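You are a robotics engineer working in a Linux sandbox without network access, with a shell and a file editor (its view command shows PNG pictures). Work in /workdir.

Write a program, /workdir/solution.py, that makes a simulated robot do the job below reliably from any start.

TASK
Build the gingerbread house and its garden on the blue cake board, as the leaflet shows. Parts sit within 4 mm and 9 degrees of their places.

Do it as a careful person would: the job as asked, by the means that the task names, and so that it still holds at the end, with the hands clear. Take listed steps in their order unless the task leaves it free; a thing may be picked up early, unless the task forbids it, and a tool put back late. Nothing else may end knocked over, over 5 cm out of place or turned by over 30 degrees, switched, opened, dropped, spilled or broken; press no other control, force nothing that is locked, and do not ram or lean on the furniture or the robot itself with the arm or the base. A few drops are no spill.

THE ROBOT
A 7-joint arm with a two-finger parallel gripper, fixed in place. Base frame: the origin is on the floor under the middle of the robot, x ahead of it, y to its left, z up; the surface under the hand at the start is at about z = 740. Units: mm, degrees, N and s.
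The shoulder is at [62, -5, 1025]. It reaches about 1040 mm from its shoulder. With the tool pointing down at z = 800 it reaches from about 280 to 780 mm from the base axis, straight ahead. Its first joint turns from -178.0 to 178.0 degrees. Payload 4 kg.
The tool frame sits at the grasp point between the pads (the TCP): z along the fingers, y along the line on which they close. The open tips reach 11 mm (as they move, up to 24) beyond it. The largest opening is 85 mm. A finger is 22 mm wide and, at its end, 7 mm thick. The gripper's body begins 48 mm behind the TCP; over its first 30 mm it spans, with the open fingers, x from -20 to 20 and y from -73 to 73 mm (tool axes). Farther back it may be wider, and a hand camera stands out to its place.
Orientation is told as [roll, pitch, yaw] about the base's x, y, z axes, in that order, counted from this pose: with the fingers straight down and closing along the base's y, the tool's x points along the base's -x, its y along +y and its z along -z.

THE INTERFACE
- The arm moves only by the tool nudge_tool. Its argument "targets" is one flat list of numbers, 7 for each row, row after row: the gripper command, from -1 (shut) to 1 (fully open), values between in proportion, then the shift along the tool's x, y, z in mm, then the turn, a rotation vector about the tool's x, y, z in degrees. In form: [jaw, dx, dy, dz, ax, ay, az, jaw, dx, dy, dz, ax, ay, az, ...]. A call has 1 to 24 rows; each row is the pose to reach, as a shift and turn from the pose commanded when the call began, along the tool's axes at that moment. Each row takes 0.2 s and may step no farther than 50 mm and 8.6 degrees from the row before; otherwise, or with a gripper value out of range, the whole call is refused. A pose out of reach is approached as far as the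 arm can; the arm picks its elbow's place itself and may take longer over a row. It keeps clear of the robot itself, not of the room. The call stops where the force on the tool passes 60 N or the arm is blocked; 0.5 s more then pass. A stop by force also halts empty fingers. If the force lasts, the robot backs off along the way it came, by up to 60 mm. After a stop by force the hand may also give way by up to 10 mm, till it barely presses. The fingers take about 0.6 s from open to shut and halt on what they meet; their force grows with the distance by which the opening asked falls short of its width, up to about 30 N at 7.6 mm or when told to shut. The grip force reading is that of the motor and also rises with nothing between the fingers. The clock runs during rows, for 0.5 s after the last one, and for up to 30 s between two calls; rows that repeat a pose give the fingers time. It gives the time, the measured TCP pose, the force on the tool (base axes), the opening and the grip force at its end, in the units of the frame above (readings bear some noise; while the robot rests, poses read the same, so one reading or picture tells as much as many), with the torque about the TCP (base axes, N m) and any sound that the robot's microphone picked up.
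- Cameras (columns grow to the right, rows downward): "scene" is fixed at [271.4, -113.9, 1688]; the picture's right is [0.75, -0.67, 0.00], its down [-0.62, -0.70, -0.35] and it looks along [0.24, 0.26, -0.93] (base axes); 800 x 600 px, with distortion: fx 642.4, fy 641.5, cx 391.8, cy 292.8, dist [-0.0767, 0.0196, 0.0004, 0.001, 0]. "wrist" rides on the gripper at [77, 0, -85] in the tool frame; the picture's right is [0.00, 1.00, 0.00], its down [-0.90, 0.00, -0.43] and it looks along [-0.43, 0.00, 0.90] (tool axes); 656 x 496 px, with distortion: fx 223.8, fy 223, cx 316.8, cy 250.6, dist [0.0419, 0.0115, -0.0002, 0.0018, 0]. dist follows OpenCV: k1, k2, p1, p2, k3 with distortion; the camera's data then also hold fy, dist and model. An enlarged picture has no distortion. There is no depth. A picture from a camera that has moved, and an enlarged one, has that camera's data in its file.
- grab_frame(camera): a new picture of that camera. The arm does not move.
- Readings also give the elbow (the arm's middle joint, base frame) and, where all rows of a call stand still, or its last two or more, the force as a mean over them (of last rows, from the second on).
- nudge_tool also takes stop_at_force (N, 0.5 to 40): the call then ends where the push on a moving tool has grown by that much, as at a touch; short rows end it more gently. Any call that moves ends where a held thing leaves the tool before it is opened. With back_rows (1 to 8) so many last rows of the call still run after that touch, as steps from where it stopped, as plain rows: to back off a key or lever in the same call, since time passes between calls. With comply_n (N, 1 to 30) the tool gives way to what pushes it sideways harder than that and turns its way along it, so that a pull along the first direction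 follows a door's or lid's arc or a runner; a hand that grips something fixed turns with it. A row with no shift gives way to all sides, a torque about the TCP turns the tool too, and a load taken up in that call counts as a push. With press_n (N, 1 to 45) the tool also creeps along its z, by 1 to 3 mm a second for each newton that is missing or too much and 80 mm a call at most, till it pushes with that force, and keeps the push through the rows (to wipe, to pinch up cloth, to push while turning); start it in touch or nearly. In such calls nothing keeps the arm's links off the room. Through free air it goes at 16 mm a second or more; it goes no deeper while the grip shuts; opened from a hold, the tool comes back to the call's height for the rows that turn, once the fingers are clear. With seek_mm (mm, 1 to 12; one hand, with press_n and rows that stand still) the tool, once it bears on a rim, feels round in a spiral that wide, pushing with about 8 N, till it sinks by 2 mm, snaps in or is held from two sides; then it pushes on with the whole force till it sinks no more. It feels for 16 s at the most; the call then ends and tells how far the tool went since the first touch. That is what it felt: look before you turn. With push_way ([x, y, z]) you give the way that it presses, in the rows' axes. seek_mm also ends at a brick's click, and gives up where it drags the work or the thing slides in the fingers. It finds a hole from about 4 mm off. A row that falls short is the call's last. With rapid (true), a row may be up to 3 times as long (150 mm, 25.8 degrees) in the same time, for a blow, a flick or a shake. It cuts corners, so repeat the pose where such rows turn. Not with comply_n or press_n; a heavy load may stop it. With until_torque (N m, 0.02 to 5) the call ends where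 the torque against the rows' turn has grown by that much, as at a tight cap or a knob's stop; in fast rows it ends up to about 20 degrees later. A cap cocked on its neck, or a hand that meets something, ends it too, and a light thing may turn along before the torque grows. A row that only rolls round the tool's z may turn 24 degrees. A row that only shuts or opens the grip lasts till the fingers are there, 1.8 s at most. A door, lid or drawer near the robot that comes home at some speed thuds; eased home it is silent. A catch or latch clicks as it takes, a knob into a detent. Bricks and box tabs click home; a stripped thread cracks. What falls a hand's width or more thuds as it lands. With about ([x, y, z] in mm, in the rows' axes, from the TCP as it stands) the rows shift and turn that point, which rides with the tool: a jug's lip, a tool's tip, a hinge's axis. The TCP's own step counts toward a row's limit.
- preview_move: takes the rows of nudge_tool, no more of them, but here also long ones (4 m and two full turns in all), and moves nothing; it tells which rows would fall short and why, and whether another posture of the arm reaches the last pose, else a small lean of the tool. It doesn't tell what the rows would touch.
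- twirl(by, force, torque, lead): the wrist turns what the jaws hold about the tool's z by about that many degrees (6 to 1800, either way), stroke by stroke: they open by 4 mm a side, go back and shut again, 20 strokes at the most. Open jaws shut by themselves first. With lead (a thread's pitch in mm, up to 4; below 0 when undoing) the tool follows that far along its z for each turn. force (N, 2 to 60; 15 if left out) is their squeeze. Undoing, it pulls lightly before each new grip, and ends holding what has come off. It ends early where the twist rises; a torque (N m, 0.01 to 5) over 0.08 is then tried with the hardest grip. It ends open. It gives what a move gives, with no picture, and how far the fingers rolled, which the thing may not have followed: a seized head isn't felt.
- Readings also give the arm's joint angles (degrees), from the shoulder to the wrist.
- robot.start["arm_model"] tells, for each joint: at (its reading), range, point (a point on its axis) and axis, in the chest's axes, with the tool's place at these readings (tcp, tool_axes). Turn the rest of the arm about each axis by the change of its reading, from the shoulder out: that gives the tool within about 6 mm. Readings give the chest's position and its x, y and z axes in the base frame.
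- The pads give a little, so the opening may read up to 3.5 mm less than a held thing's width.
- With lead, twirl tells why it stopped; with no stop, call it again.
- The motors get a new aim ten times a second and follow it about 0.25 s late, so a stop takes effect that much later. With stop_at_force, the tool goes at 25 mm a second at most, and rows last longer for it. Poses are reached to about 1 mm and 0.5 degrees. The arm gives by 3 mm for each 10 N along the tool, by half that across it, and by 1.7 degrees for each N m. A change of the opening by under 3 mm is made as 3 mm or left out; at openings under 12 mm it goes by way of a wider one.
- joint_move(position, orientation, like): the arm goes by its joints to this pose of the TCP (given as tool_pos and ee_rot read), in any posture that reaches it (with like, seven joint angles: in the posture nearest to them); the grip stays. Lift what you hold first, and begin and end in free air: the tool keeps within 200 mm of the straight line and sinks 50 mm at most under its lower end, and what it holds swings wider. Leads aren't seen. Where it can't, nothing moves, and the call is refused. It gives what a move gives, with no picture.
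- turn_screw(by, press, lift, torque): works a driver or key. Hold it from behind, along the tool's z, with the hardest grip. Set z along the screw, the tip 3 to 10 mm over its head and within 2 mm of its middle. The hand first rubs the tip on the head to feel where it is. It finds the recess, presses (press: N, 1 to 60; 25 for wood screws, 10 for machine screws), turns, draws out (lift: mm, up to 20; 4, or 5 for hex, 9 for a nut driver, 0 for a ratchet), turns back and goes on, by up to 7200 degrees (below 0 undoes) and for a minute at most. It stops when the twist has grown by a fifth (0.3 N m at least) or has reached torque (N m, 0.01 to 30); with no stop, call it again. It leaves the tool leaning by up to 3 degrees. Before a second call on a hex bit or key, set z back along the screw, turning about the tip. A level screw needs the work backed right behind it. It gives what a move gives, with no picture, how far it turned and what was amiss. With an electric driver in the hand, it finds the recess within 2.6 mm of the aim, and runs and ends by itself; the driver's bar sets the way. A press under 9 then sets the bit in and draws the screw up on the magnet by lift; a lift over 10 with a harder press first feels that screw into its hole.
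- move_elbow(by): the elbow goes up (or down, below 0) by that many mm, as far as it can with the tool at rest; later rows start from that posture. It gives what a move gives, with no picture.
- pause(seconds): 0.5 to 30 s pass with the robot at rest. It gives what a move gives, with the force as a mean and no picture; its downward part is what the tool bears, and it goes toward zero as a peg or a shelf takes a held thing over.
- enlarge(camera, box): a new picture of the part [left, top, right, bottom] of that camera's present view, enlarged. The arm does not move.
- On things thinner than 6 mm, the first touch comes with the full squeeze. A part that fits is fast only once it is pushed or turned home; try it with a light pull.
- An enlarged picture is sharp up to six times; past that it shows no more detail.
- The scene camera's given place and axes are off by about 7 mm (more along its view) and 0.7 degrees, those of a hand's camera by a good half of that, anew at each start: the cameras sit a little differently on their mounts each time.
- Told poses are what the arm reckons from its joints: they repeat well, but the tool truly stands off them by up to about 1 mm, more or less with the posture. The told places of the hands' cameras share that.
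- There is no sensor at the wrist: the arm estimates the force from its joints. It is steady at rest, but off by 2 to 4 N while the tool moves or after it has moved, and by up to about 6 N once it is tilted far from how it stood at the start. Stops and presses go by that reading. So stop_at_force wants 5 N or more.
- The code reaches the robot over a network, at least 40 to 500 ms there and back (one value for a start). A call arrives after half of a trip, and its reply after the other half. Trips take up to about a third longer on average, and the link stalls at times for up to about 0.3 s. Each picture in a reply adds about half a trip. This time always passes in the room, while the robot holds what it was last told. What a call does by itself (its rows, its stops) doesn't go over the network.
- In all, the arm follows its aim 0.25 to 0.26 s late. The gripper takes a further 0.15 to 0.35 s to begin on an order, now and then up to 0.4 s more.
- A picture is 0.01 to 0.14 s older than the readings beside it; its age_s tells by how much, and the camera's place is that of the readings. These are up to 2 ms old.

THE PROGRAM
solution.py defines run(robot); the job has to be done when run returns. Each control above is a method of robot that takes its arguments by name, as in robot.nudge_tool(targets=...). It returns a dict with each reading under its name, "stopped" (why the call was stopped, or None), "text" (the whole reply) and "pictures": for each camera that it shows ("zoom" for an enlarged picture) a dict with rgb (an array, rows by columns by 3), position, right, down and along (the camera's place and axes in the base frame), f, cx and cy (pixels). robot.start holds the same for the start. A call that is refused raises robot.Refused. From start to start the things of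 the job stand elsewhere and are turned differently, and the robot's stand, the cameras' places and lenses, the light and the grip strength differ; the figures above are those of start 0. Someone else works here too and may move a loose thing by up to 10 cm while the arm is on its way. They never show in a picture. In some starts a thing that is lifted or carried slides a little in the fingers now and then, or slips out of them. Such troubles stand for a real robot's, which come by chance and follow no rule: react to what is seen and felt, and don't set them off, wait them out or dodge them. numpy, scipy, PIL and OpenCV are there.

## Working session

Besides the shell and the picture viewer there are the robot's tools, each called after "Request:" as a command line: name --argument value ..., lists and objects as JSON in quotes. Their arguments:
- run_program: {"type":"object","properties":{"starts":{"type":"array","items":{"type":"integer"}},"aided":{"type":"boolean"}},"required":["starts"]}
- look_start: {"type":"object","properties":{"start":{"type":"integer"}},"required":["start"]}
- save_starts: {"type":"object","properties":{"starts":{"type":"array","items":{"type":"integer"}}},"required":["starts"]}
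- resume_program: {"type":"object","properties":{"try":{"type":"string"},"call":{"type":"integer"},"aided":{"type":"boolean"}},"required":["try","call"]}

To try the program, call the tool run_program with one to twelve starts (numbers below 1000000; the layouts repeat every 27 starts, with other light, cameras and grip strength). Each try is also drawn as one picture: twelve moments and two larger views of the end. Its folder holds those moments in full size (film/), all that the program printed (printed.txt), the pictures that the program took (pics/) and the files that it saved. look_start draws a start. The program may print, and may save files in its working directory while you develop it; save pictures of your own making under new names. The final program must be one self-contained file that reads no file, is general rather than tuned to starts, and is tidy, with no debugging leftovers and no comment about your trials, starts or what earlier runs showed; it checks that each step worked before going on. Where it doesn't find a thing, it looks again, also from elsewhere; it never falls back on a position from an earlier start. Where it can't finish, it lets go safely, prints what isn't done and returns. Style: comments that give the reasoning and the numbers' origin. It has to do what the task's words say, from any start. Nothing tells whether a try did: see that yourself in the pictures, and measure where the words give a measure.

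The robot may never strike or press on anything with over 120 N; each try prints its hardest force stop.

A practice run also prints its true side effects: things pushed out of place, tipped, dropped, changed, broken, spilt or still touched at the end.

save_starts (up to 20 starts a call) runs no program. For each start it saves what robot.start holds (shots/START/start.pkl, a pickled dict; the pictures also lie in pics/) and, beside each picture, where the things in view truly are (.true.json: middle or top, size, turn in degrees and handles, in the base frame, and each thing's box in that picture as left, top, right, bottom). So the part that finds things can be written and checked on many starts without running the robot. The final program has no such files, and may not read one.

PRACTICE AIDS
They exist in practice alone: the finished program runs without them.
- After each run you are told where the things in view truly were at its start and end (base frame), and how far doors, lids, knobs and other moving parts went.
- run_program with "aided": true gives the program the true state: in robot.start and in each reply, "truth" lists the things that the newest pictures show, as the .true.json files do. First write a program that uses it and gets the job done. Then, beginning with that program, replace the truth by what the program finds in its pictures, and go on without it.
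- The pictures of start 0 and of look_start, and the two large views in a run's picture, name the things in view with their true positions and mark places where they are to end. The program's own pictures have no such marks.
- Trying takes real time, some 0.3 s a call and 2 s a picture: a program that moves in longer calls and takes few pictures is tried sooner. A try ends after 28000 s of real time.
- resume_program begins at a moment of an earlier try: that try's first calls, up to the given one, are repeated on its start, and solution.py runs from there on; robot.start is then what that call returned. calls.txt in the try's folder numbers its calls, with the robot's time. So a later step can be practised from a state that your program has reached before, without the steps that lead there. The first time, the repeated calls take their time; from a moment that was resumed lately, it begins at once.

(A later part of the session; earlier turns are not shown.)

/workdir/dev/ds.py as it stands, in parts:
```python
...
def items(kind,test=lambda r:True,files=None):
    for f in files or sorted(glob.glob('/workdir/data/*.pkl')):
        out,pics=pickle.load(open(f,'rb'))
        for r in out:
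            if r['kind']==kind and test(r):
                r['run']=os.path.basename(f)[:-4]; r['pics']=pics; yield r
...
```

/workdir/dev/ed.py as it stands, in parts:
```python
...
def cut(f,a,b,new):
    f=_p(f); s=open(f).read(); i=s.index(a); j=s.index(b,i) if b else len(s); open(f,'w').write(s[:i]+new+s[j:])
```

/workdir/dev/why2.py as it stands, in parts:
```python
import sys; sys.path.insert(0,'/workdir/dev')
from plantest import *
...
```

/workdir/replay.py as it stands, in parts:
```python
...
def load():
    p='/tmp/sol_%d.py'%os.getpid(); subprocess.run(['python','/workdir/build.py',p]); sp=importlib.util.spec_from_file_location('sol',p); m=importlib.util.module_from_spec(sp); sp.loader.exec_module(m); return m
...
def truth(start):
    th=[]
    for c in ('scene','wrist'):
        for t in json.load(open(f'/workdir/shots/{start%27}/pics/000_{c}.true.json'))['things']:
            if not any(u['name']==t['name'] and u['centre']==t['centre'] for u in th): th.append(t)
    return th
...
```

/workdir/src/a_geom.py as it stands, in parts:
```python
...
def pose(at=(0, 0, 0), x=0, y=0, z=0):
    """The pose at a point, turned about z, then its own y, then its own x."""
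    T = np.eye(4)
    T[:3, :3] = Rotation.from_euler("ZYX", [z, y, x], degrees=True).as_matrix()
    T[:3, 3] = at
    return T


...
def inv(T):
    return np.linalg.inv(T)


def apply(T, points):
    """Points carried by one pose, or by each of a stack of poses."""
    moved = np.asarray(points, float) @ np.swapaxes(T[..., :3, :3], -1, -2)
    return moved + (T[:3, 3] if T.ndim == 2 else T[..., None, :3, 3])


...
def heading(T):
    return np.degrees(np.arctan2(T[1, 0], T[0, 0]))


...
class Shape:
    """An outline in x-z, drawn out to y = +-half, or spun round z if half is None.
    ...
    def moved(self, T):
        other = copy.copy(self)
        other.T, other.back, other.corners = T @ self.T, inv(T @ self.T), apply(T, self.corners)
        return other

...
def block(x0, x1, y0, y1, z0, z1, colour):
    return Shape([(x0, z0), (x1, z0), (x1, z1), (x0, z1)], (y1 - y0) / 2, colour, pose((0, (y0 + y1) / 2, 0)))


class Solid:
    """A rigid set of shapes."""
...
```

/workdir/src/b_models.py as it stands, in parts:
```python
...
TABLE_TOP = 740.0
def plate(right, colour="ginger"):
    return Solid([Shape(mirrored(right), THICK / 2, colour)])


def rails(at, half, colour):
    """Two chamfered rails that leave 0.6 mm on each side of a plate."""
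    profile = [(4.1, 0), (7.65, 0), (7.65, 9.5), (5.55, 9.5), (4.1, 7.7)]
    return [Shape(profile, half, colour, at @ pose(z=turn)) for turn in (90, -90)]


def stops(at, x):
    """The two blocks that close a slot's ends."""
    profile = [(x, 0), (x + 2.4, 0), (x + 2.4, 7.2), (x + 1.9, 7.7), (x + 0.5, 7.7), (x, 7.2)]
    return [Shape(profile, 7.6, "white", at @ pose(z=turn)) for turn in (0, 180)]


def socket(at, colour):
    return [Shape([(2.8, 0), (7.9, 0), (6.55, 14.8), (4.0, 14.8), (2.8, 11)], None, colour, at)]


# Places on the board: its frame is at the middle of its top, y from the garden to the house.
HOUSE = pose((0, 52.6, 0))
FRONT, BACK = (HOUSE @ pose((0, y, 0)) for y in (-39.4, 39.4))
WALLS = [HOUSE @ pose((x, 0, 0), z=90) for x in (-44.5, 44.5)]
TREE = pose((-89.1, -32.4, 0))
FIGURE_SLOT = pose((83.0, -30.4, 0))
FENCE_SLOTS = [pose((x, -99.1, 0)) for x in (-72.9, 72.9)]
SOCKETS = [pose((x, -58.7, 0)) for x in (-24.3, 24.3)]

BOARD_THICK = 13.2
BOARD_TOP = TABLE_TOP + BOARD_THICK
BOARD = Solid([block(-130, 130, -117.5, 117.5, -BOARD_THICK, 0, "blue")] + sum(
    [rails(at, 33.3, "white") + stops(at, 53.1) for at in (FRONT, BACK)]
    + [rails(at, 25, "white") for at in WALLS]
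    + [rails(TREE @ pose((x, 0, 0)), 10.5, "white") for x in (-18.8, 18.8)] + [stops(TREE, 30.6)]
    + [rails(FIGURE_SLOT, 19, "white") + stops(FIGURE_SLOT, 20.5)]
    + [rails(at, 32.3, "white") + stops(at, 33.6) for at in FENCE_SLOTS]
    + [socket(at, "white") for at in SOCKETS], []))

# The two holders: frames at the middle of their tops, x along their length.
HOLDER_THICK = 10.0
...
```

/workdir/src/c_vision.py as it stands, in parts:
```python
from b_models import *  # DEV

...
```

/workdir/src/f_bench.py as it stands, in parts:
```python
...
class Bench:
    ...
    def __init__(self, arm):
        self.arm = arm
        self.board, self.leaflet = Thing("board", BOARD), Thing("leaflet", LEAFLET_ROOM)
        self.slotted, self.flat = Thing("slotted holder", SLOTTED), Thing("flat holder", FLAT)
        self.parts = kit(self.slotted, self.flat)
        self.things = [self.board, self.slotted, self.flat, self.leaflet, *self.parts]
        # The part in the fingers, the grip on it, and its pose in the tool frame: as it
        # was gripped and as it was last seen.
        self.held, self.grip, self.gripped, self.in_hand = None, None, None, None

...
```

```bash
cd /workdir && cat src/i_builder.py src/z_dev.py; cat dev/ds.py; cat replay.py
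```

```text
from h_planner import *  # DEV

# ------------------------------------------------------------------ building

TOUCH = 8.0        # N; the force reading itself wanders by up to 4 N while the arm moves
TRIES = 9          # moves and setbacks allowed for one part


class Builder:
    def __init__(self, robot):
        self.arm = Arm(robot)
        self.bench = Bench(self.arm)
        self.finder, self.planner = Finder(self.bench), Planner(self.bench)

    def take(self, part, grip):
        """Check on a part from just before it, and pick it up."""
        arm, bench = self.arm, self.bench
        arm.asked = grip.wide
        bench.travel(part.T @ grip.T @ STANDOFF)
        view = bench.look(bounds(part.solid, part.T, 15))
        seen = self.finder.confirm(part, view)
        log("take", true_off(part, part.T))  # DEV
        show("take " + part.name, [view], [(part.solid, part.T)])  # DEV
        if not seen:
            part.base = None
            raise Setback("it isn't where it was")
        tool = part.T @ grip.T
        bench.grip, part.base = grip, None
        arm.follow([tool @ STANDOFF @ pose(15 * Z), tool], 10, stop_at_force=TOUCH)
        if not arm.pinch(grip.width, grip.contact.steps):
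            raise Setback("the fingers didn't close on it")
        bench.held = part
        bench.gripped = bench.in_hand = inv(arm.T) @ part.T

    def target(self, part, move):
        """Where the part is to go. If it has to fit other parts, it follows them as they stand, 55 mm up."""
        place = move.place
        if move.base is self.bench.board and part.guides:
            offsets = [apply(inv(move.base.T) @ g.T, 55 * Z) - apply(g.goal, 55 * Z) for g in part.guides]
            place = shifted(place, np.mean(offsets, 0).clip(-2.5, 2.5) * part.follows)
        return move.base.T @ place

    def aim(self, part, move, height):
        """The tool's pose that has the held part so high over its place."""
        return shifted(self.target(part, move), height * Z) @ inv(self.bench.in_hand)

    def sight(self, part, move):
        """Measure the held part and its place in one picture, so that the camera's errors cancel."""
        bench, finder = self.bench, self.finder
        place = move.base.T @ move.place
        view = bench.look(np.r_[bounds(part.solid, place, 25), bounds(part.solid, self.arm.T @ bench.in_hand)])
        if not finder.check_hold(view):
            show("put " + part.name, [view], [], bench)  # DEV
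            raise Setback("it doesn't sit in the fingers as it did")
        if move.base is bench.board:
            if not finder.check_board(view, place):
                raise Setback("the board isn't where it was")
            for guide in part.guides:
                finder.confirm(guide, view, (0.7, 0.25, 0.2, 0.25, 0.2, 0.25), 0.8)
        show("put " + part.name, [view], [(BOARD, bench.board.T)] + [(p.solid, p.T) for p in part.guides], bench)  # DEV

    def put(self, part, move):
        """Bring the held part down on its place, looking on the way, and see how it stands there."""
        arm, bench = self.arm, self.bench
        high, low = part.kind.stages
        bench.travel(self.aim(part, move, high))
        self.sight(part, move)
        heights = [high - 2, low]
        for _ in range(3):
            arm.follow([self.aim(part, move, h) for h in heights], 10, stop_at_force=TOUCH)
            self.sight(part, move)
            distance, turn = apart(arm.T @ bench.in_hand, shifted(self.target(part, move), low * Z))
            log("off by", distance, turn)  # DEV
            if distance < 2 and turn < 2:
                break
            heights = [low]
        entry = self.planner.entry(part, self.target(part, move)) if move.base is bench.board else []
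        try:
            arm.follow([self.aim(part, move, low - 1), *entry, self.aim(part, move, 0.3)], 6, stop_at_force=TOUCH)
        except Setback:
            # A touch this near to the seat is only the part arriving there.
            if apart(arm.T, self.aim(part, move, 0))[0] > 2:
                raise
        part.T = arm.T @ bench.in_hand
        log("seated", *part.kind.error(part.T, move.base.T @ move.place))  # DEV
        self.let_go()
        self.finder.study(part, [bench.look(bounds(part.solid, part.T, 25))])
        log("left", *part.kind.error(part.T, move.base.T @ move.place), true_err(part, bench))  # DEV

    def let_go(self):
        arm, bench = self.arm, self.bench
        arm.jaw(bench.grip.wide)
        bench.held = bench.grip = None
        arm.follow([arm.aim @ STANDOFF], 15)

    def recover(self):
        """After a setback: get the hand clear, and see how things stand."""
        arm, bench = self.arm, self.bench
        if bench.held:
            arm.send([arm.aim])
            # With something between the pads the squeeze stays at 2 N or more.
            if arm.squeeze < 0.8:
                bench.held.last, bench.held.T = arm.T @ bench.in_hand, None
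                self.let_go()
        elif bench.grip:
            self.let_go()
        self.finder.take_stock()

    def advance(self, part):
        """Make the next move with a part that isn't known to be in its place."""
        bench = self.bench
        if not bench.held:
            if part.T is None:
                self.finder.seek(part)
            if part.base is not part.holder:
                self.finder.study(part)
        if not bench.in_place(part):
            move = self.planner.plan(part)
            # A grip that has been tried is a little less welcome the next time.
            self.planner.failures[part, move.grip] += 1
            if not bench.held:
                self.take(part, move.grip)
            self.put(part, move)
        part.base = bench.board if bench.in_place(part) else None

    def undone(self):
        bench = self.bench
        return [p for p in bench.parts if p.base is not bench.board or not bench.in_place(p)]

    def survey(self):
        for attempt in range(3):
            try:
                return self.finder.survey()
            except Setback as trouble:
                log("SETBACK survey", trouble)  # DEV
                if attempt == 2:
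                    raise
                print(f"looking again: {trouble}")

    def build(self):
        """Work through the leaflet's steps, always on the first part that isn't in its place.
        The job is done when a last look from above, with the hand clear, finds none."""
        self.survey()
        if MODE == "survey": return survey_only(self)  # DEV
        tries, shaken = collections.Counter(), False
        while True:
            part = self.bench.held or next(iter(self.undone()), None)
            tries[part] += 1
            if tries[part] > TRIES:
                raise Setback("too many setbacks")
            try:
                if shaken or part is None:
                    self.recover()
                    shaken = False
                    if not self.undone():
                        return
                    part = self.bench.held or self.undone()[0]
                self.advance(part)
            except Setback as trouble:
                print(f"{part.name if part else 'last look'}: {trouble}")
                log("SETBACK", part and part.name, trouble)  # DEV
                shaken = True

    def give_up(self):
        """Put down what is in the hand, if need be just where it is, and move the hand up."""
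        arm, bench = self.arm, self.bench
        if bench.held:
            with contextlib.suppress(Setback):
                self.put(bench.held, self.planner.aside(bench.held))
        if bench.held:
            lowest = apply(arm.T, bench.moving_points())[:, 2].min()
            with contextlib.suppress(Setback):
                arm.follow([shifted(arm.aim, (TABLE_TOP - lowest) * Z)], 6, stop_at_force=TOUCH)
        with contextlib.suppress(Setback):
            if bench.grip:
                self.let_go()
            arm.follow([arm.chain.drawn_in(shifted(arm.aim, 80 * Z))])


def run(robot):
    robot = Tape(robot) if type(robot).__name__ not in ("Replay", "Fake") else robot  # DEV
    builder = Builder(robot)
    _state["builder"], _state["bench"] = builder, builder.bench  # DEV
    try:
        builder.build()
        print("All parts are in their places.")
    except Setback as trouble:
        builder.give_up()
        print(f"Stopped: {trouble}. Not in place: {', '.join(p.name for p in builder.undone())}.")
import json, time, os
_t0=time.process_time(); _state={'t':0,'n':0,'dir':'.'}
def _fmt(a):
    if type(a).__name__=='Fit':
        if a.T is None: return 'none'
        e=Rotation.from_matrix(a.T[:3,:3]).as_euler('ZYX',degrees=True)
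        return 'q%.2f/%.2f n%d at %s ypr %s'%(a.quality,a.weakest,a.count,np.round(a.T[:3,3],1),np.round(e,1))
    if isinstance(a,dict) and 'tool_pos' in a:
        _state['t']=a['t']; return '%s %s o%s g%s F%s q%s %s %s'%(a['tool_pos'],a['ee_rot'],a['opening'],a['grasp_force'],a['force'],[round(x) for x in a['joint angles']],a.get('stopped') or '',a.get('heard') or '')
    if isinstance(a,np.ndarray): return str(np.round(a,2))
    if isinstance(a,(float,np.floating)): return '%.2f'%a
    return str(a)
def log(*a):
    np.set_printoptions(suppress=True,linewidth=200)
    s=' '.join(_fmt(x) for x in a)
    with open(_state['dir']+'/log.txt','a') as f: print('[%.0f/%.0f]'%(_state['t'],time.process_time()-_t0),s,file=f)
def record(view,picture,arm):
    _state['n']+=1; view.n=_state['n']; known=_state.setdefault('known',[]); b=_state.get('bench')
    for t in _truth():
        same=[k for k in known if k['name']==t['name']]; d=[np.linalg.norm(np.subtract(k['centre'],t['centre'])) for k in same]
        if b.held and _is(b.held,t) and np.linalg.norm(apply(arm.T@b.in_hand,b.held.solid.middle)-t['centre'])<25: continue
        if not same or min(d)>2.5 or abs(same[int(np.argmin(d))]['tilt']-t['tilt'])>4:
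            if same and _state['n']>7: log('MOVED',t['name'],t['centre'],t['yaw'],t['tilt'],'pic',_state['n'])
            known.insert(0,t)
def _truth():
    t=_state.get('truth') or []
    return t.get('things',[]) if isinstance(t,dict) else t
def _is(part,t): return part.name.replace('left ','').replace('right ','') in t['name']
def true_err(part,bench):
    B=[t for t in _truth() if 'board' in t['name']]; c=[t for t in _truth() if _is(part,t)]
    if not B or not c: return ''
    B=pose((*B[0]['centre'][:2],BOARD_TOP),z=heading(bench.board.T)); g=apply(part.goal,part.solid.middle)
    t=min(c,key=lambda t:np.linalg.norm(apply(B,g)-t['centre']))
    return 'TRUE %s tilt %s'%(np.round(apply(inv(B),t['centre'])-g,1),t['tilt'])
def true_off(part,T):
    c=[t for t in _truth() if _is(part,t)]
    if not c: return ''
    t=min(c,key=lambda t:np.linalg.norm(apply(T,part.solid.middle)-t['centre']))
    return 'true-est %s tilt %s/%.0f yaw %s/%.0f'%(np.round(apply(inv(T),t['centre'])-part.solid.middle,1),t['tilt'],angle(T[:3,2],Z),t['yaw'],heading(T))
def show(tag,views,items,bench=None):
    if not _state.get('show'): return
    for v in views:
        im=np.ascontiguousarray((255*(v.rgb[...,::-1]/255)**.75).astype(np.uint8))
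        sets=[(s,T,v,[x for i,x in enumerate(items) if i!=j],(0,255,0)) for j,(s,T) in enumerate(items)]
        if bench is not None and bench.held:
            b=copy.copy(v); b.screens=v.screens[:1]; sets.append((*bench.screens(v.T@inv(bench.arm.camera))[1],b,items,(255,0,255)))
        for s,T,w,o,c in sets:
            if np.linalg.norm(v.project(apply(T,s.middle))-v.size/2)>2000: continue
            e=Edges(s,T,w,o)
            for uv,r in zip(v.project(apply(T,e.p)),e.rim):
                if r or c[0]: cv2.circle(im,tuple(int(x) for x in np.round(uv*8)),6,c if r else (255,255,0),-1,cv2.LINE_AA,3)
        cv2.imwrite(_state['dir']+'/%03d_%s.jpg'%(v.n,tag.replace(' ','_')),im)
def _plain(x):
    if isinstance(x,dict): return {k:_plain(v) for k,v in x.items() if k not in ('rgb','text')}
    if isinstance(x,(list,tuple)): return [_plain(v) for v in x]
    if isinstance(x,np.ndarray): return x.tolist()
    return x
class Tape:
    def __init__(s,robot):
        s.r=robot; s.start=robot.start; s.Refused=robot.Refused; s.f=open('tape.txt','w'); print(json.dumps(_plain(robot.start)),file=s.f)
    def __getattr__(s,name):
        def call(**kw):
            try: r=getattr(s.r,name)(**kw)
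            except s.Refused as ex:
                print(json.dumps((name,str(ex))),file=s.f,flush=True); raise
            print(json.dumps((name,_plain(r))),file=s.f,flush=True); _state['truth']=r.get('truth') or _state.get('truth'); return r
        return call
MODE='full'
def survey_only(B):
    import pickle
    b=B.bench
    for p in b.parts:
        if p.base is None:
            try:
                if p.T is None: B.finder.seek(p)
                B.finder.study(p)
            except Setback as e: print(p.name,e)
    pickle.dump({t.name:(t.T,t.base and t.base.name) for t in b.things},open(_state['dir']+'/state.pkl','wb'))
import sys; sys.path.insert(0,'/workdir')
from replay import *
m=load(); m._state['dir']='/tmp'; np.set_printoptions(suppress=True,linewidth=200,precision=2)
class Fake:
    Refused=Exception
    def __init__(s,n=0): s.start=pickle.load(open(f'/workdir/shots/{n}/start.pkl','rb'))
B=m.Builder(Fake()); b=B.bench; by={t.name:t for t in b.things}
def items(kind,test=lambda r:True,files=None):
    for f in files or sorted(glob.glob('/workdir/data/*.pkl')):
        out,pics=pickle.load(open(f,'rb'))
        for r in out:
            if r['kind']==kind and test(r):
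                r['run']=os.path.basename(f)[:-4]; r['pics']=pics; yield r
def setup(r):
    for n,T in r['things'].items(): by[n].T=T
    b.held=by.get(r['held']); b.in_hand=r['in_hand']; b.gripped=r['gripped']; m._state['truth']=r['truth']
    b.arm.mount=m.inv(b.arm.told_camera)@r['camera']
    if r['grip']:
        g=m.Grip(r['grip'][0],r['grip'][2],m.Contact((),r['grip'][3]),0,r['grip'][1][:3,3],11); b.grip=g
    views=[]
    for v in r['views']:
        rgb,f,c=r['pics'][v['n']]
        sc=[(m.fingers(v['opening']),v['screens'][0])]+([(by[v['held']].solid,v['screens'][1])] if v['held'] else [])
        w=m.View(dict(rgb=rgb,f=f,cx=c[0],cy=c[1]),v['T'],v['cast'],sc,v['wobble']); w.n=v['n']; views.append(w)
    return views
def true_of(part,T):
    c=[t for t in m._truth() if m._is(part,t)]
    return min(c,key=lambda t:np.linalg.norm(m.apply(T,part.solid.middle)-t['centre'])) if c else None
import sys,pickle,os,glob,subprocess,importlib.util,traceback,json,numpy as np
def load():
    p='/tmp/sol_%d.py'%os.getpid(); subprocess.run(['python','/workdir/build.py',p]); sp=importlib.util.spec_from_file_location('sol',p); m=importlib.util.module_from_spec(sp); sp.loader.exec_module(m); return m
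class End(BaseException): pass
class Replay:
    replay=True
    class Refused(Exception): pass
    def __init__(s,d,limit=10**9):
        s.f=open(d+'/tape.txt'); s.n=0; s.limit=limit
        s.pics=sorted(glob.glob(d+'/pics/*.png'),key=lambda p:int(os.path.basename(p).split('_')[0]))
        s.start=s.fill(json.loads(s.f.readline()))
    def fill(s,r):
        import cv2
        for cam,p in (r.get('pictures') or {}).items():
            f=next((f for f in s.pics if f.endswith('_'+cam+'.png')),None)
            if f is None: raise End('pictures ended')
            s.pics.remove(f)
            for k in ('position','right','down','along','dist'):
                if k in p: p[k]=np.array(p[k])
            p['rgb']=np.ascontiguousarray(cv2.imread(f)[...,::-1])
        return r
    def __getattr__(s,name):
        def call(**kw):
            l=s.f.readline()
            if not l: raise End('tape ended')
            n,r=json.loads(l)
            s.n+=1
            if s.n>s.limit: raise End('limit')
            if n!=name: raise End('diverged at call %d: %s vs %s'%(s.n,name,n))
            if isinstance(r,str): raise s.Refused(r)
            s.m._state['truth']=r.get('truth') or s.m._state.get('truth')
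            return s.fill(r)
        return call
def truth(start):
    th=[]
    for c in ('scene','wrist'):
        for t in json.load(open(f'/workdir/shots/{start%27}/pics/000_{c}.true.json'))['things']:
            if not any(u['name']==t['name'] and u['centre']==t['centre'] for u in th): th.append(t)
    return th
def replay(d,show=True,limit=10**9,m=None):
    m=m or load(); o=d+'/re'; os.makedirs(o,exist_ok=True)
    for f in glob.glob(o+'/*'): os.remove(f)
    m._state.update(dir=o,show=show,n=0)
    Replay.m=m
    try: m.run(Replay(d,limit))
    except End as e: print(e)
    return m
if __name__=='__main__': replay(sys.argv[1].rstrip('/'),limit=int(sys.argv[2]) if len(sys.argv)>2 else 10**9)
```

```bash
cd /workdir && cat /tmp/P.json; cat dev/boardopt.py; cat dev/bias.py; cat dev/dumpviews.py; python - <<'E'
import json
d=json.load(open('/workdir/shots/3/pics/000_scene.true.json'))
for t in d['things']: print({k:v for k,v in t.items() if k!='box'})
print([k for k in d])
E
```

```text
{"house": 52, "gy": 39, "wx": 44.01, "tx": 88.07, "ty": 32.02, "fx": 82.0, "fy": 29.94, "nx": 72, "ny": 98, "sx": 23.99, "sy": 57.98, "ri": 4.04, "ro": 7.59, "rh": 9.39, "rc": 1.45, "rd": 1.78, "gl": 32.9, "wl": 24.81, "tl": 10.33, "tc": 18.54, "fl": 18.71, "nl": 31.89, "gs": 52.37, "ts": 30.44, "fs": 20.29, "ns": 33.41, "sw": 2.33, "sh": 7.46, "sl": 7.54, "sc": 0.0, "kb": 7.7, "kt": 6.47, "kf": 3.89, "kh": 14.61, "bx": 129.65, "by": 117.19, "bz": -1.73}from ds import *
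P0=dict(house=52,gy=39,wx=44,tx=88,ty=32,fx=82,fy=30,nx=72,ny=98,sx=24,sy=58,
 ri=4.05,ro=7.6,rh=8.8,rc=1.4,rd=1.8,gl=33,wl=24.8,tl=10.4,tc=18.6,fl=18.8,nl=32,gs=52.5,ts=30.3,fs=20.3,ns=33.2,sw=2.4,sh=7,sl=7.5,sc=0.5,
 kb=7.8,kt=6.5,kf=4.0,kh=14,bx=130,by=117.5,bz=0)
if os.path.exists('/tmp/P.json'): P0.update(json.load(open('/tmp/P.json')))
def board(**k):
    globals().update(k); pose=m.pose; S=m.Shape
    def rails(at,h): return [S([(ri,0),(ro,0),(ro,rh),(ri+rc,rh),(ri,rh-rd)],h,'white',at@pose(z=t)) for t in (90,-90)]
    def stops(at,x): return [S([(x,0),(x+sw,0),(x+sw,sh-sc),(x+sw-sc,sh),(x+sc,sh),(x,sh-sc)],sl,'white',at@pose(z=t)) for t in (0,180)]
    H=pose((0,house,0)); T=pose((-tx,-ty,0)); F=pose((fx,-fy,0))
    return m.Solid([m.block(-bx,bx,-by,by,-14,bz,'blue')]+sum([rails(H@pose((0,y,0)),gl)+stops(H@pose((0,y,0)),gs) for y in (-gy,gy)]+[rails(H@pose((x,0,0),z=90),wl) for x in (-wx,wx)]
      +[rails(T@pose((x,0,0)),tl) for x in (-tc,tc)]+[stops(T,ts),rails(F,fl)+stops(F,fs)]+[rails(pose((x,-ny,0)),nl)+stops(pose((x,-ny,0)),ns) for x in (-nx,nx)]
      +[[S([(2.8,0),(kb,0),(kt,kh),(kf,kh),(2.8,kh-3.8)],None,'white',pose((x,-sy,0)))] for x in (-sx,sx)],[]))
data=[]
for i,r in enumerate(items('fit_board',lambda r:r['t']<800)):
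    if i%6==0:
        v=setup(r)[0]; data.append([v,m.shifted(b.board.T,0.8*m.Z),b.around(b.board,b.leaflet),r['place']])
    r['pics']=None
print(len(data))
def refit(P):
    s=board(**P); su=[]
    for d in data:
        v,T,o,pl=d; fs=[]
        for reach in (1.2,3):
            f=m.fit(s,T,[v],(2,2,1.5,.1,.1,.3),o,reach=reach,pivot=m.pose(pl[:3,3])); fs.append((m._state['support'],f.T)); 
        q,d[1]=max(fs,key=lambda x:x[0]); su.append(q)
    print('support %.4f z %.2f'%(np.mean(su),np.mean([d[1][2,3] for d in data])),flush=True)
def residuals(P):
    # Gauss-Newton on the parameters: edges of a changed model are paired with the old ones shape by shape
    s=board(**P); keys=[k for k in P if k not in FIX]; alt=[board(**{**P,k:P[k]+0.02}) for k in keys]
    H=np.zeros((len(keys),)*2); g=np.zeros(len(keys))
    from scipy.spatial import cKDTree
    for v,T,o,pl in data:
        e=m.Edges(s,T,v,o); e.measure(T,0.9); gap,sc_=e.match(np.zeros(len(e.p)),0.45); eye=m.apply(m.inv(T),v.eye)
        J=[]
        for a in alt:
            p=np.concatenate([x.contour(eye)[0] for x in a.shapes]); d,i=cKDTree(p).query(e.p)
            J.append(np.where(d<0.06,np.sum((p[i]-e.p)*e.m,1)/0.02,0))
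        J=np.transpose(J); w=e.weight*sc_/(0.2**2+e.pixel**2)/(1+(gap/0.45)**2)**2
        N=np.c_[m.levers(T,m.apply(T,e.p),e.m@T[:3,:3].T),e.rim]; A=(N.T*w)@N+np.diag(1/np.array([2,2,1.5,.1,.1,.3,.15])**2); Bm=(N.T*w)@J
        K=np.linalg.solve(A,Bm); H+=(J.T*w)@J-Bm.T@K; g+=(J.T*w)@gap-K.T@((N.T*w)@gap)
    st=np.linalg.solve(H+np.eye(len(keys))*30,g); return {**P,**{k:round(P[k]+1.5*x,2) for k,x in zip(keys,st)}}
FIX=set(sys.argv[1].split(','))
P=P0
for it in range(int(sys.argv[2])):
    refit(P); P=residuals(P); print(' '.join('%s=%g'%kv for kv in P.items() if kv[0] not in FIX),flush=True)
json.dump(P,open('/tmp/P.json','w'))
from ds import *
import collections
D=collections.defaultdict(list); R=collections.defaultdict(list)
for r in items('study',lambda r:r['q']>0.7):
    setup(r); p=by[r['part']]; t=true_of(p,r['found']); e=m.apply(r['found'],p.solid.middle)-t['centre']
    if np.linalg.norm(e)<4:
        g=m.apply(m.inv(b.board.T),m.apply(r['found'],p.solid.middle))-m.apply(p.goal,p.solid.middle)
        D[r['part'].replace('left ','').replace('right ','')].append(np.r_[e,g if np.linalg.norm(g)<4.5 else [np.nan]*3]); R[r['run']].append(e)
for k,v in D.items(): print('%-20s'%k,len(v),np.nanmean(v,0),np.nanstd(v,0))
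for k,v in R.items(): print(k,np.mean(v,0),np.std(v,0))
"""dump the arguments of study / hold / board / take fits of a replayed run (with the code that ran it)"""
import sys; sys.path.insert(0,'/workdir')
from replay import *
d=sys.argv[1].rstrip('/'); m=load(); out=[]; pics={}
def vd(v):
    pics[v.n]=(v.rgb,v.f,v.centre); return dict(n=v.n,T=v.T.copy(),cast=v.cast,wobble=v.wobble,opening=v.opening,screens=[T for _,T in v.screens],held=v.held)
def ctx(b): return dict(things={t.name:None if t.T is None else t.T.copy() for t in b.things},held=b.held and b.held.name,in_hand=b.in_hand,gripped=b.gripped,grip=b.grip and (b.grip.T,b.grip.pivot,b.grip.width,tuple(b.grip.contact.play)),camera=b.arm.camera,truth=m._truth(),t=m._state['t'])
look=m.Bench.look
def look2(s,*a,**k):
    v=look(s,*a,**k); v.opening=round(max(s.arm.opening,1)); v.held=s.held and s.held.name; return v
m.Bench.look=look2
def wrap(name,f):
    g=getattr(m.Finder,name)
    def h(s,*a,**k):
        out.append(dict(kind=name,**ctx(s.bench),**f(*a,**k))); return g(s,*a,**k)
    setattr(m.Finder,name,h)
wrap('fit_board',lambda view,place:dict(views=[vd(view)],place=place))
wrap('check_hold',lambda view:dict(views=[vd(view)]))
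wrap('confirm',lambda part,view,*a,**k:dict(views=[vd(view)],part=part.name,args=a))
bf=m.best_fit
def bf2(solid,starts,views,freedom,others=(),reach=5.0):
    r=bf(solid,starts,views,freedom,others,reach)
    if tuple(freedom)==(3,3,3,6,6,6):
        b=m._state['bench']; p=[p for p in b.parts if p.T is starts[0]][0]
        out.append(dict(kind='study',**ctx(b),views=[vd(v) for v in views],part=p.name,found=r.T,q=r.quality))
    return r
m.best_fit=bf2
replay(d,show=False,m=m)
pickle.dump((out,pics),open('/workdir/data/'+os.path.basename(d)+'.pkl','wb'))
{'name': 'blue cake board', 'centre': [293.0, 503.0, 754.0], 'size': [260.0, 235.0, 28.0], 'yaw': -46.0, 'tilt': 0, 'foot_top_z': [740.0, 768.0]}
{'name': 'gingerbread window gable', 'centre': [161.0, 723.0, 803.0], 'size': [133.0, 7.0, 106.0], 'yaw': -44.0, 'tilt': 0, 'foot_top_z': [750.0, 856.0]}
{'name': 'gingerbread door gable', 'centre': [192.0, 755.0, 803.0], 'size': [133.0, 7.0, 106.0], 'yaw': -44.0, 'tilt': 0, 'foot_top_z': [750.0, 856.0]}
{'name': 'gingerbread side piece', 'centre': [3.0, 562.0, 781.0], 'size': [69.0, 7.0, 62.0], 'yaw': -44.0, 'tilt': 0, 'foot_top_z': [750.0, 812.0]}
{'name': 'gingerbread side piece', 'centre': [35.0, 594.0, 781.0], 'size': [69.0, 7.0, 62.0], 'yaw': -44.0, 'tilt': 0, 'foot_top_z': [750.0, 812.0]}
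{'name': 'gingerbread roof piece', 'centre': [421.0, 325.0, 762.0], 'size': [69.0, 108.0, 25.0], 'yaw': 45.0, 'tilt': 0, 'foot_top_z': [750.0, 775.0]}
{'name': 'gingerbread roof piece', 'centre': [486.0, 390.0, 762.0], 'size': [69.0, 108.0, 25.0], 'yaw': 45.0, 'tilt': 0, 'foot_top_z': [750.0, 775.0]}
{'name': 'gingerbread chimney', 'centre': [542.0, 446.0, 768.0], 'size': [32.0, 22.0, 36.0], 'yaw': -45.0, 'tilt': 0, 'foot_top_z': [750.0, 786.0]}
{'name': 'forked tree half', 'centre': [98.0, 659.0, 783.0], 'size': [58.0, 7.0, 66.0], 'yaw': -44.0, 'tilt': 0, 'foot_top_z': [750.0, 816.0]}
{'name': 'pointed tree half', 'centre': [129.0, 691.0, 793.0], 'size': [58.0, 7.0, 86.0], 'yaw': -44.0, 'tilt': 0, 'foot_top_z': [750.0, 836.0]}
{'name': 'gingerbread figure', 'centre': [66.0, 626.0, 783.0], 'size': [50.0, 7.0, 67.0], 'yaw': -44.0, 'tilt': 0, 'foot_top_z': [750.0, 817.0]}
{'name': 'red lollipop', 'centre': [574.0, 411.0, 784.0], 'size': [22.0, 22.0, 67.0], 'yaw': -45.0, 'tilt': 3, 'foot_top_z': [749.0, 818.0]}
{'name': 'yellow lollipop', 'centre': [511.0, 479.0, 784.0], 'size': [22.0, 22.0, 67.0], 'yaw': -45.0, 'tilt': 3, 'foot_top_z': [749.0, 818.0]}
{'name': 'gingerbread fence', 'centre': [347.0, 251.0, 766.0], 'size': [64.0, 7.0, 33.0], 'yaw': -45.0, 'tilt': 0, 'foot_top_z': [750.0, 783.0]}
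{'name': 'gingerbread fence', 'centre': [377.0, 281.0, 766.0], 'size': [64.0, 7.0, 33.0], 'yaw': -45.0, 'tilt': 0, 'foot_top_z': [750.0, 783.0]}
{'name': 'peg block', 'centre': [467.0, 142.0, 760.0], 'size': [150.0, 60.0, 40.0], 'yaw': -45.0, 'tilt': 0, 'foot_top_z': [740.0, 780.0]}
['time_s', 'things']
```

View /workdir/runs/024_start44/film.png

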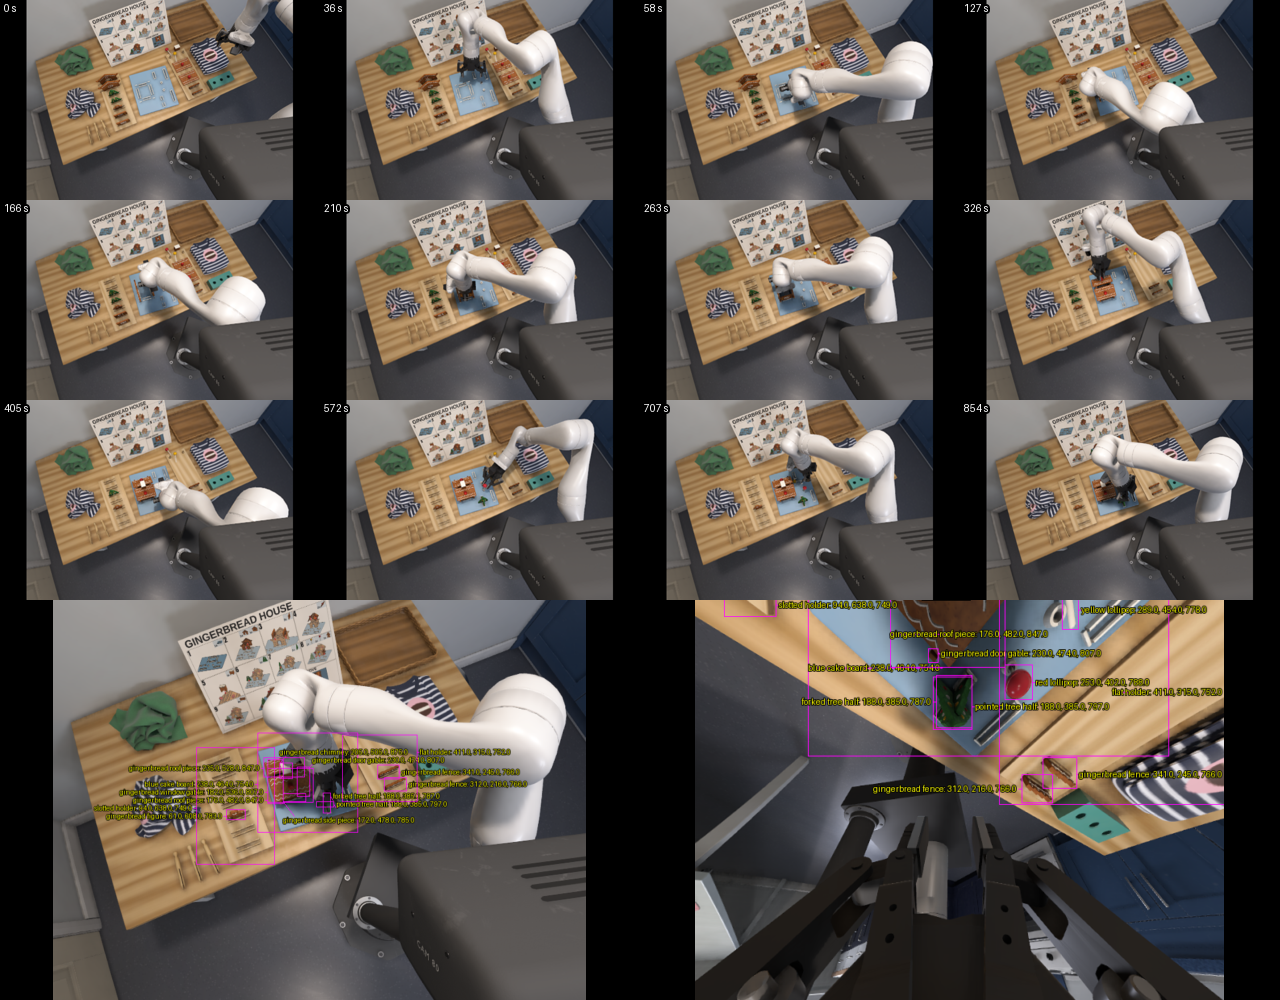

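```bash
cd /workdir && python - <<'E'
import sys; sys.path.insert(0,'/workdir/dev')
from ed import *
cut('b_models','def rails(at','# The two holders','''def rails(at, half, colour):
    """Two chamfered rails that leave 0.55 mm on each side of a plate."""
    profile = [(4.05, 0), (7.6, 0), (7.6, 9.3), (5.5, 9.3), (4.05, 7.5)]
    return [Shape(profile, half, colour, at @ pose(z=turn)) for turn in (90, -90)]


def stops(at, x):
    """The two blocks that close a slot's ends."""
    return [block(x, x + 2.35, -7.55, 7.55, 0, 7.4, "white").moved(at @ pose(z=turn)) for turn in (0, 180)]


def socket(at, colour):
    return [Shape([(2.8, 0), (7.7, 0), (6.5, 14.4), (3.9, 14.4), (2.8, 10.7)], None, colour, at)]


# Places on the board: its frame is at the middle of its top, y from the garden to the house.
HOUSE = pose((0, 52, 0))
FRONT, BACK = (HOUSE @ pose((0, y, 0)) for y in (-39, 39))
WALLS = [HOUSE @ pose((x, 0, 0), z=90) for x in (-44, 44)]
TREE = pose((-88, -32, 0))
FIGURE_SLOT = pose((82, -30, 0))
FENCE_SLOTS = [pose((x, -98, 0)) for x in (-72, 72)]
SOCKETS = [pose((x, -58, 0)) for x in (-24, 24)]

BOARD_THICK = 14.0
BOARD_TOP = TABLE_TOP + BOARD_THICK
# The slab's rim is rounded, so that its upper edge shows 1.7 mm under the top.
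BOARD = Solid([block(-129.7, 129.7, -117.2, 117.2, -BOARD_THICK, -1.7, "blue")] + sum(
    [rails(at, 32.9, "white") + stops(at, 52.4) for at in (FRONT, BACK)]
    + [rails(at, 24.8, "white") for at in WALLS]
    + [rails(TREE @ pose((x, 0, 0)), 10.35, "white") for x in (-18.55, 18.55)] + [stops(TREE, 30.4)]
    + [rails(FIGURE_SLOT, 18.7, "white") + stops(FIGURE_SLOT, 20.3)]
    + [rails(at, 31.9, "white") + stops(at, 33.4) for at in FENCE_SLOTS]
    + [socket(at, "white") for at in SOCKETS], [block(-128, 128, -115.5, 115.5, -2, 0, None)]))

''')
E
grep -n "^# The two holders" -B3 src/b_models.py | head; cat dev/ed.py; python - <<'E'
import sys; sys.path.insert(0,'/workdir')
from replay import *
m=load(); np.set_printoptions(suppress=True,linewidth=200,precision=0)
for n in range(27):
    th=truth(n); g=lambda s:[t for t in th if s in t['name']]
    B=g('board'); H=g('flat holder'); S=g('slotted')
    if not B: print(n,'no board'); continue
    B=B[0]; c=np.array(B['centre'][:2]); 
    opts=[m.pose((*c,754),z=B['yaw']+k) for k in (0,180)]; T=max(opts,key=lambda T:T[:2,1]@c)
    out=[]
    for t in g('lolli')+g('chimney'):
        p=m.apply(m.inv(T),t['centre'])
        if t['tilt']>5 or 'chim' in t['name']: out.append('%s %s t%d y%d'%(t['name'].replace('gingerbread ','')[:3],p,t['tilt'],(t['yaw']-m.heading(T)+90)%180-90))
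    f=lambda L:'%s'%m.apply(m.inv(T),L[0]['centre'])[:2] if L else '?'
    print(n,'r%d'%np.hypot(*c),'flat',f(H),'|',' | '.join(out),len(g('lolli')))
E
```

```text
103-    + [rails(at, 31.9, "white") + stops(at, 33.4) for at in FENCE_SLOTS]
104-    + [socket(at, "white") for at in SOCKETS], [block(-128, 128, -115.5, 115.5, -2, 0, None)]))
105-
106:# The two holders: frames at the middle of their tops, x along their length.
def _p(f): return '/workdir/src/'+f+('' if f.endswith('.py') else '.py')
def sub(f,a,b,n=1):
    f=_p(f); s=open(f).read(); assert s.count(a)>=1,(f,a); open(f,'w').write(s.replace(a,b) if n==0 else s.replace(a,b,n))
def cut(f,a,b,new):
    f=_p(f); s=open(f).read(); i=s.index(a); j=s.index(b,i) if b else len(s); open(f,'w').write(s[:i]+new+s[j:])
0 r551 flat ? | red [256.  36.   4.] t80 y72 | chi [225. 112.  -3.] t90 y12 2
1 r538 flat [  -5. -225.] | yel [ 165. -171.   -1.] t70 y-25 | chi [ 131. -236.   14.] t0 y85 2
2 r551 flat [ -35. -229.] | chi [  98. -253.   14.] t0 y80 2
3 r582 flat ? | chi [214. 140.  14.] t0 y1 2
4 r668 flat ? | red [270.  40.   3.] t80 y-81 | yel [166.  78.  -1.] t96 y-18 | chi [230.  60.  14.] t0 y-2 2
5 r685 flat ? | yel [207.  89.   3.] t80 y-2 | chi [197. 135.   4.] t0 y0 2
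6 r613 flat ? | chi [227.  62.  14.] t0 y-2 2
7 r551 flat ? | chi [ 199. -199.   14.] t0 y-82 2
8 r594 flat ? | yel [134. 113.  -7.] t80 y12 | chi [230. 124.  14.] t0 y2 2
9 r637 flat [231. -61.] | yel [169.  63.  -1.] t70 y48 | chi [236.  74.  14.] t0 y-2 2
10 r602 flat ? | yel [178.  85.   1.] t73 y86 | chi [209. 160.  -3.] t90 y-18 2
11 r588 flat ? | chi [224.  41.  14.] t0 y-4 2
12 r522 flat ? | chi [ 227. -216.    9.] t17 y-54 2
13 r545 flat ? | red [ 191. -188.   -6.] t80 y30 | chi [ 143. -256.   14.] t0 y83 2
14 r623 flat [231. -34.] | yel [181. 126.  -1.] t95 y63 | chi [233.  87.  14.] t0 y-84 2
15 r600 flat [229. -72.] | yel [183. 105.  -2.] t91 y-21 | chi [234.  62.  14.] t0 y-2 2
16 r550 flat ? | chi [234. 121.  14.] t0 y-1 2
17 r521 flat ? | red [ 212. -167.   -2.] t94 y-75 | yel [ 163. -194.    6.] t87 y81 | chi [ 222. -224.    4.] t0 y-83 2
18 r523 flat ? | yel [134. 206.  -6.] t80 y-29 | chi [215. 142.  14.] t0 y1 2
19 r528 flat ? | chi [248. 158.  14.] t0 y-7 2
20 r664 flat [232. -63.] | red [ 178. -203.    3.] t78 y24 | chi [225. 129.   2.] t90 y82 2
21 r561 flat ? | chi [206. 211.  14.] t0 y4 2
22 r554 flat [ -41. -226.] | yel [  76. -111.   11.] t129 y1 | chi [  93. -245.   14.] t0 y82 2
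23 r534 flat ? | chi [220.  97.  14.] t0 y1 2
24 r619 flat [ -45. -236.] | red [ 122. -174.   -6.] t80 y70 | yel [  80. -170.   -2.] t92 y-19 | chi [  89. -252.   14.] t0 y83 2
25 r533 flat ? | chi [ 156. -207.   14.] t0 y-84 2
26 r599 flat [222. -51.] | chi [236.  83.  14.] t0 y-6 2
```

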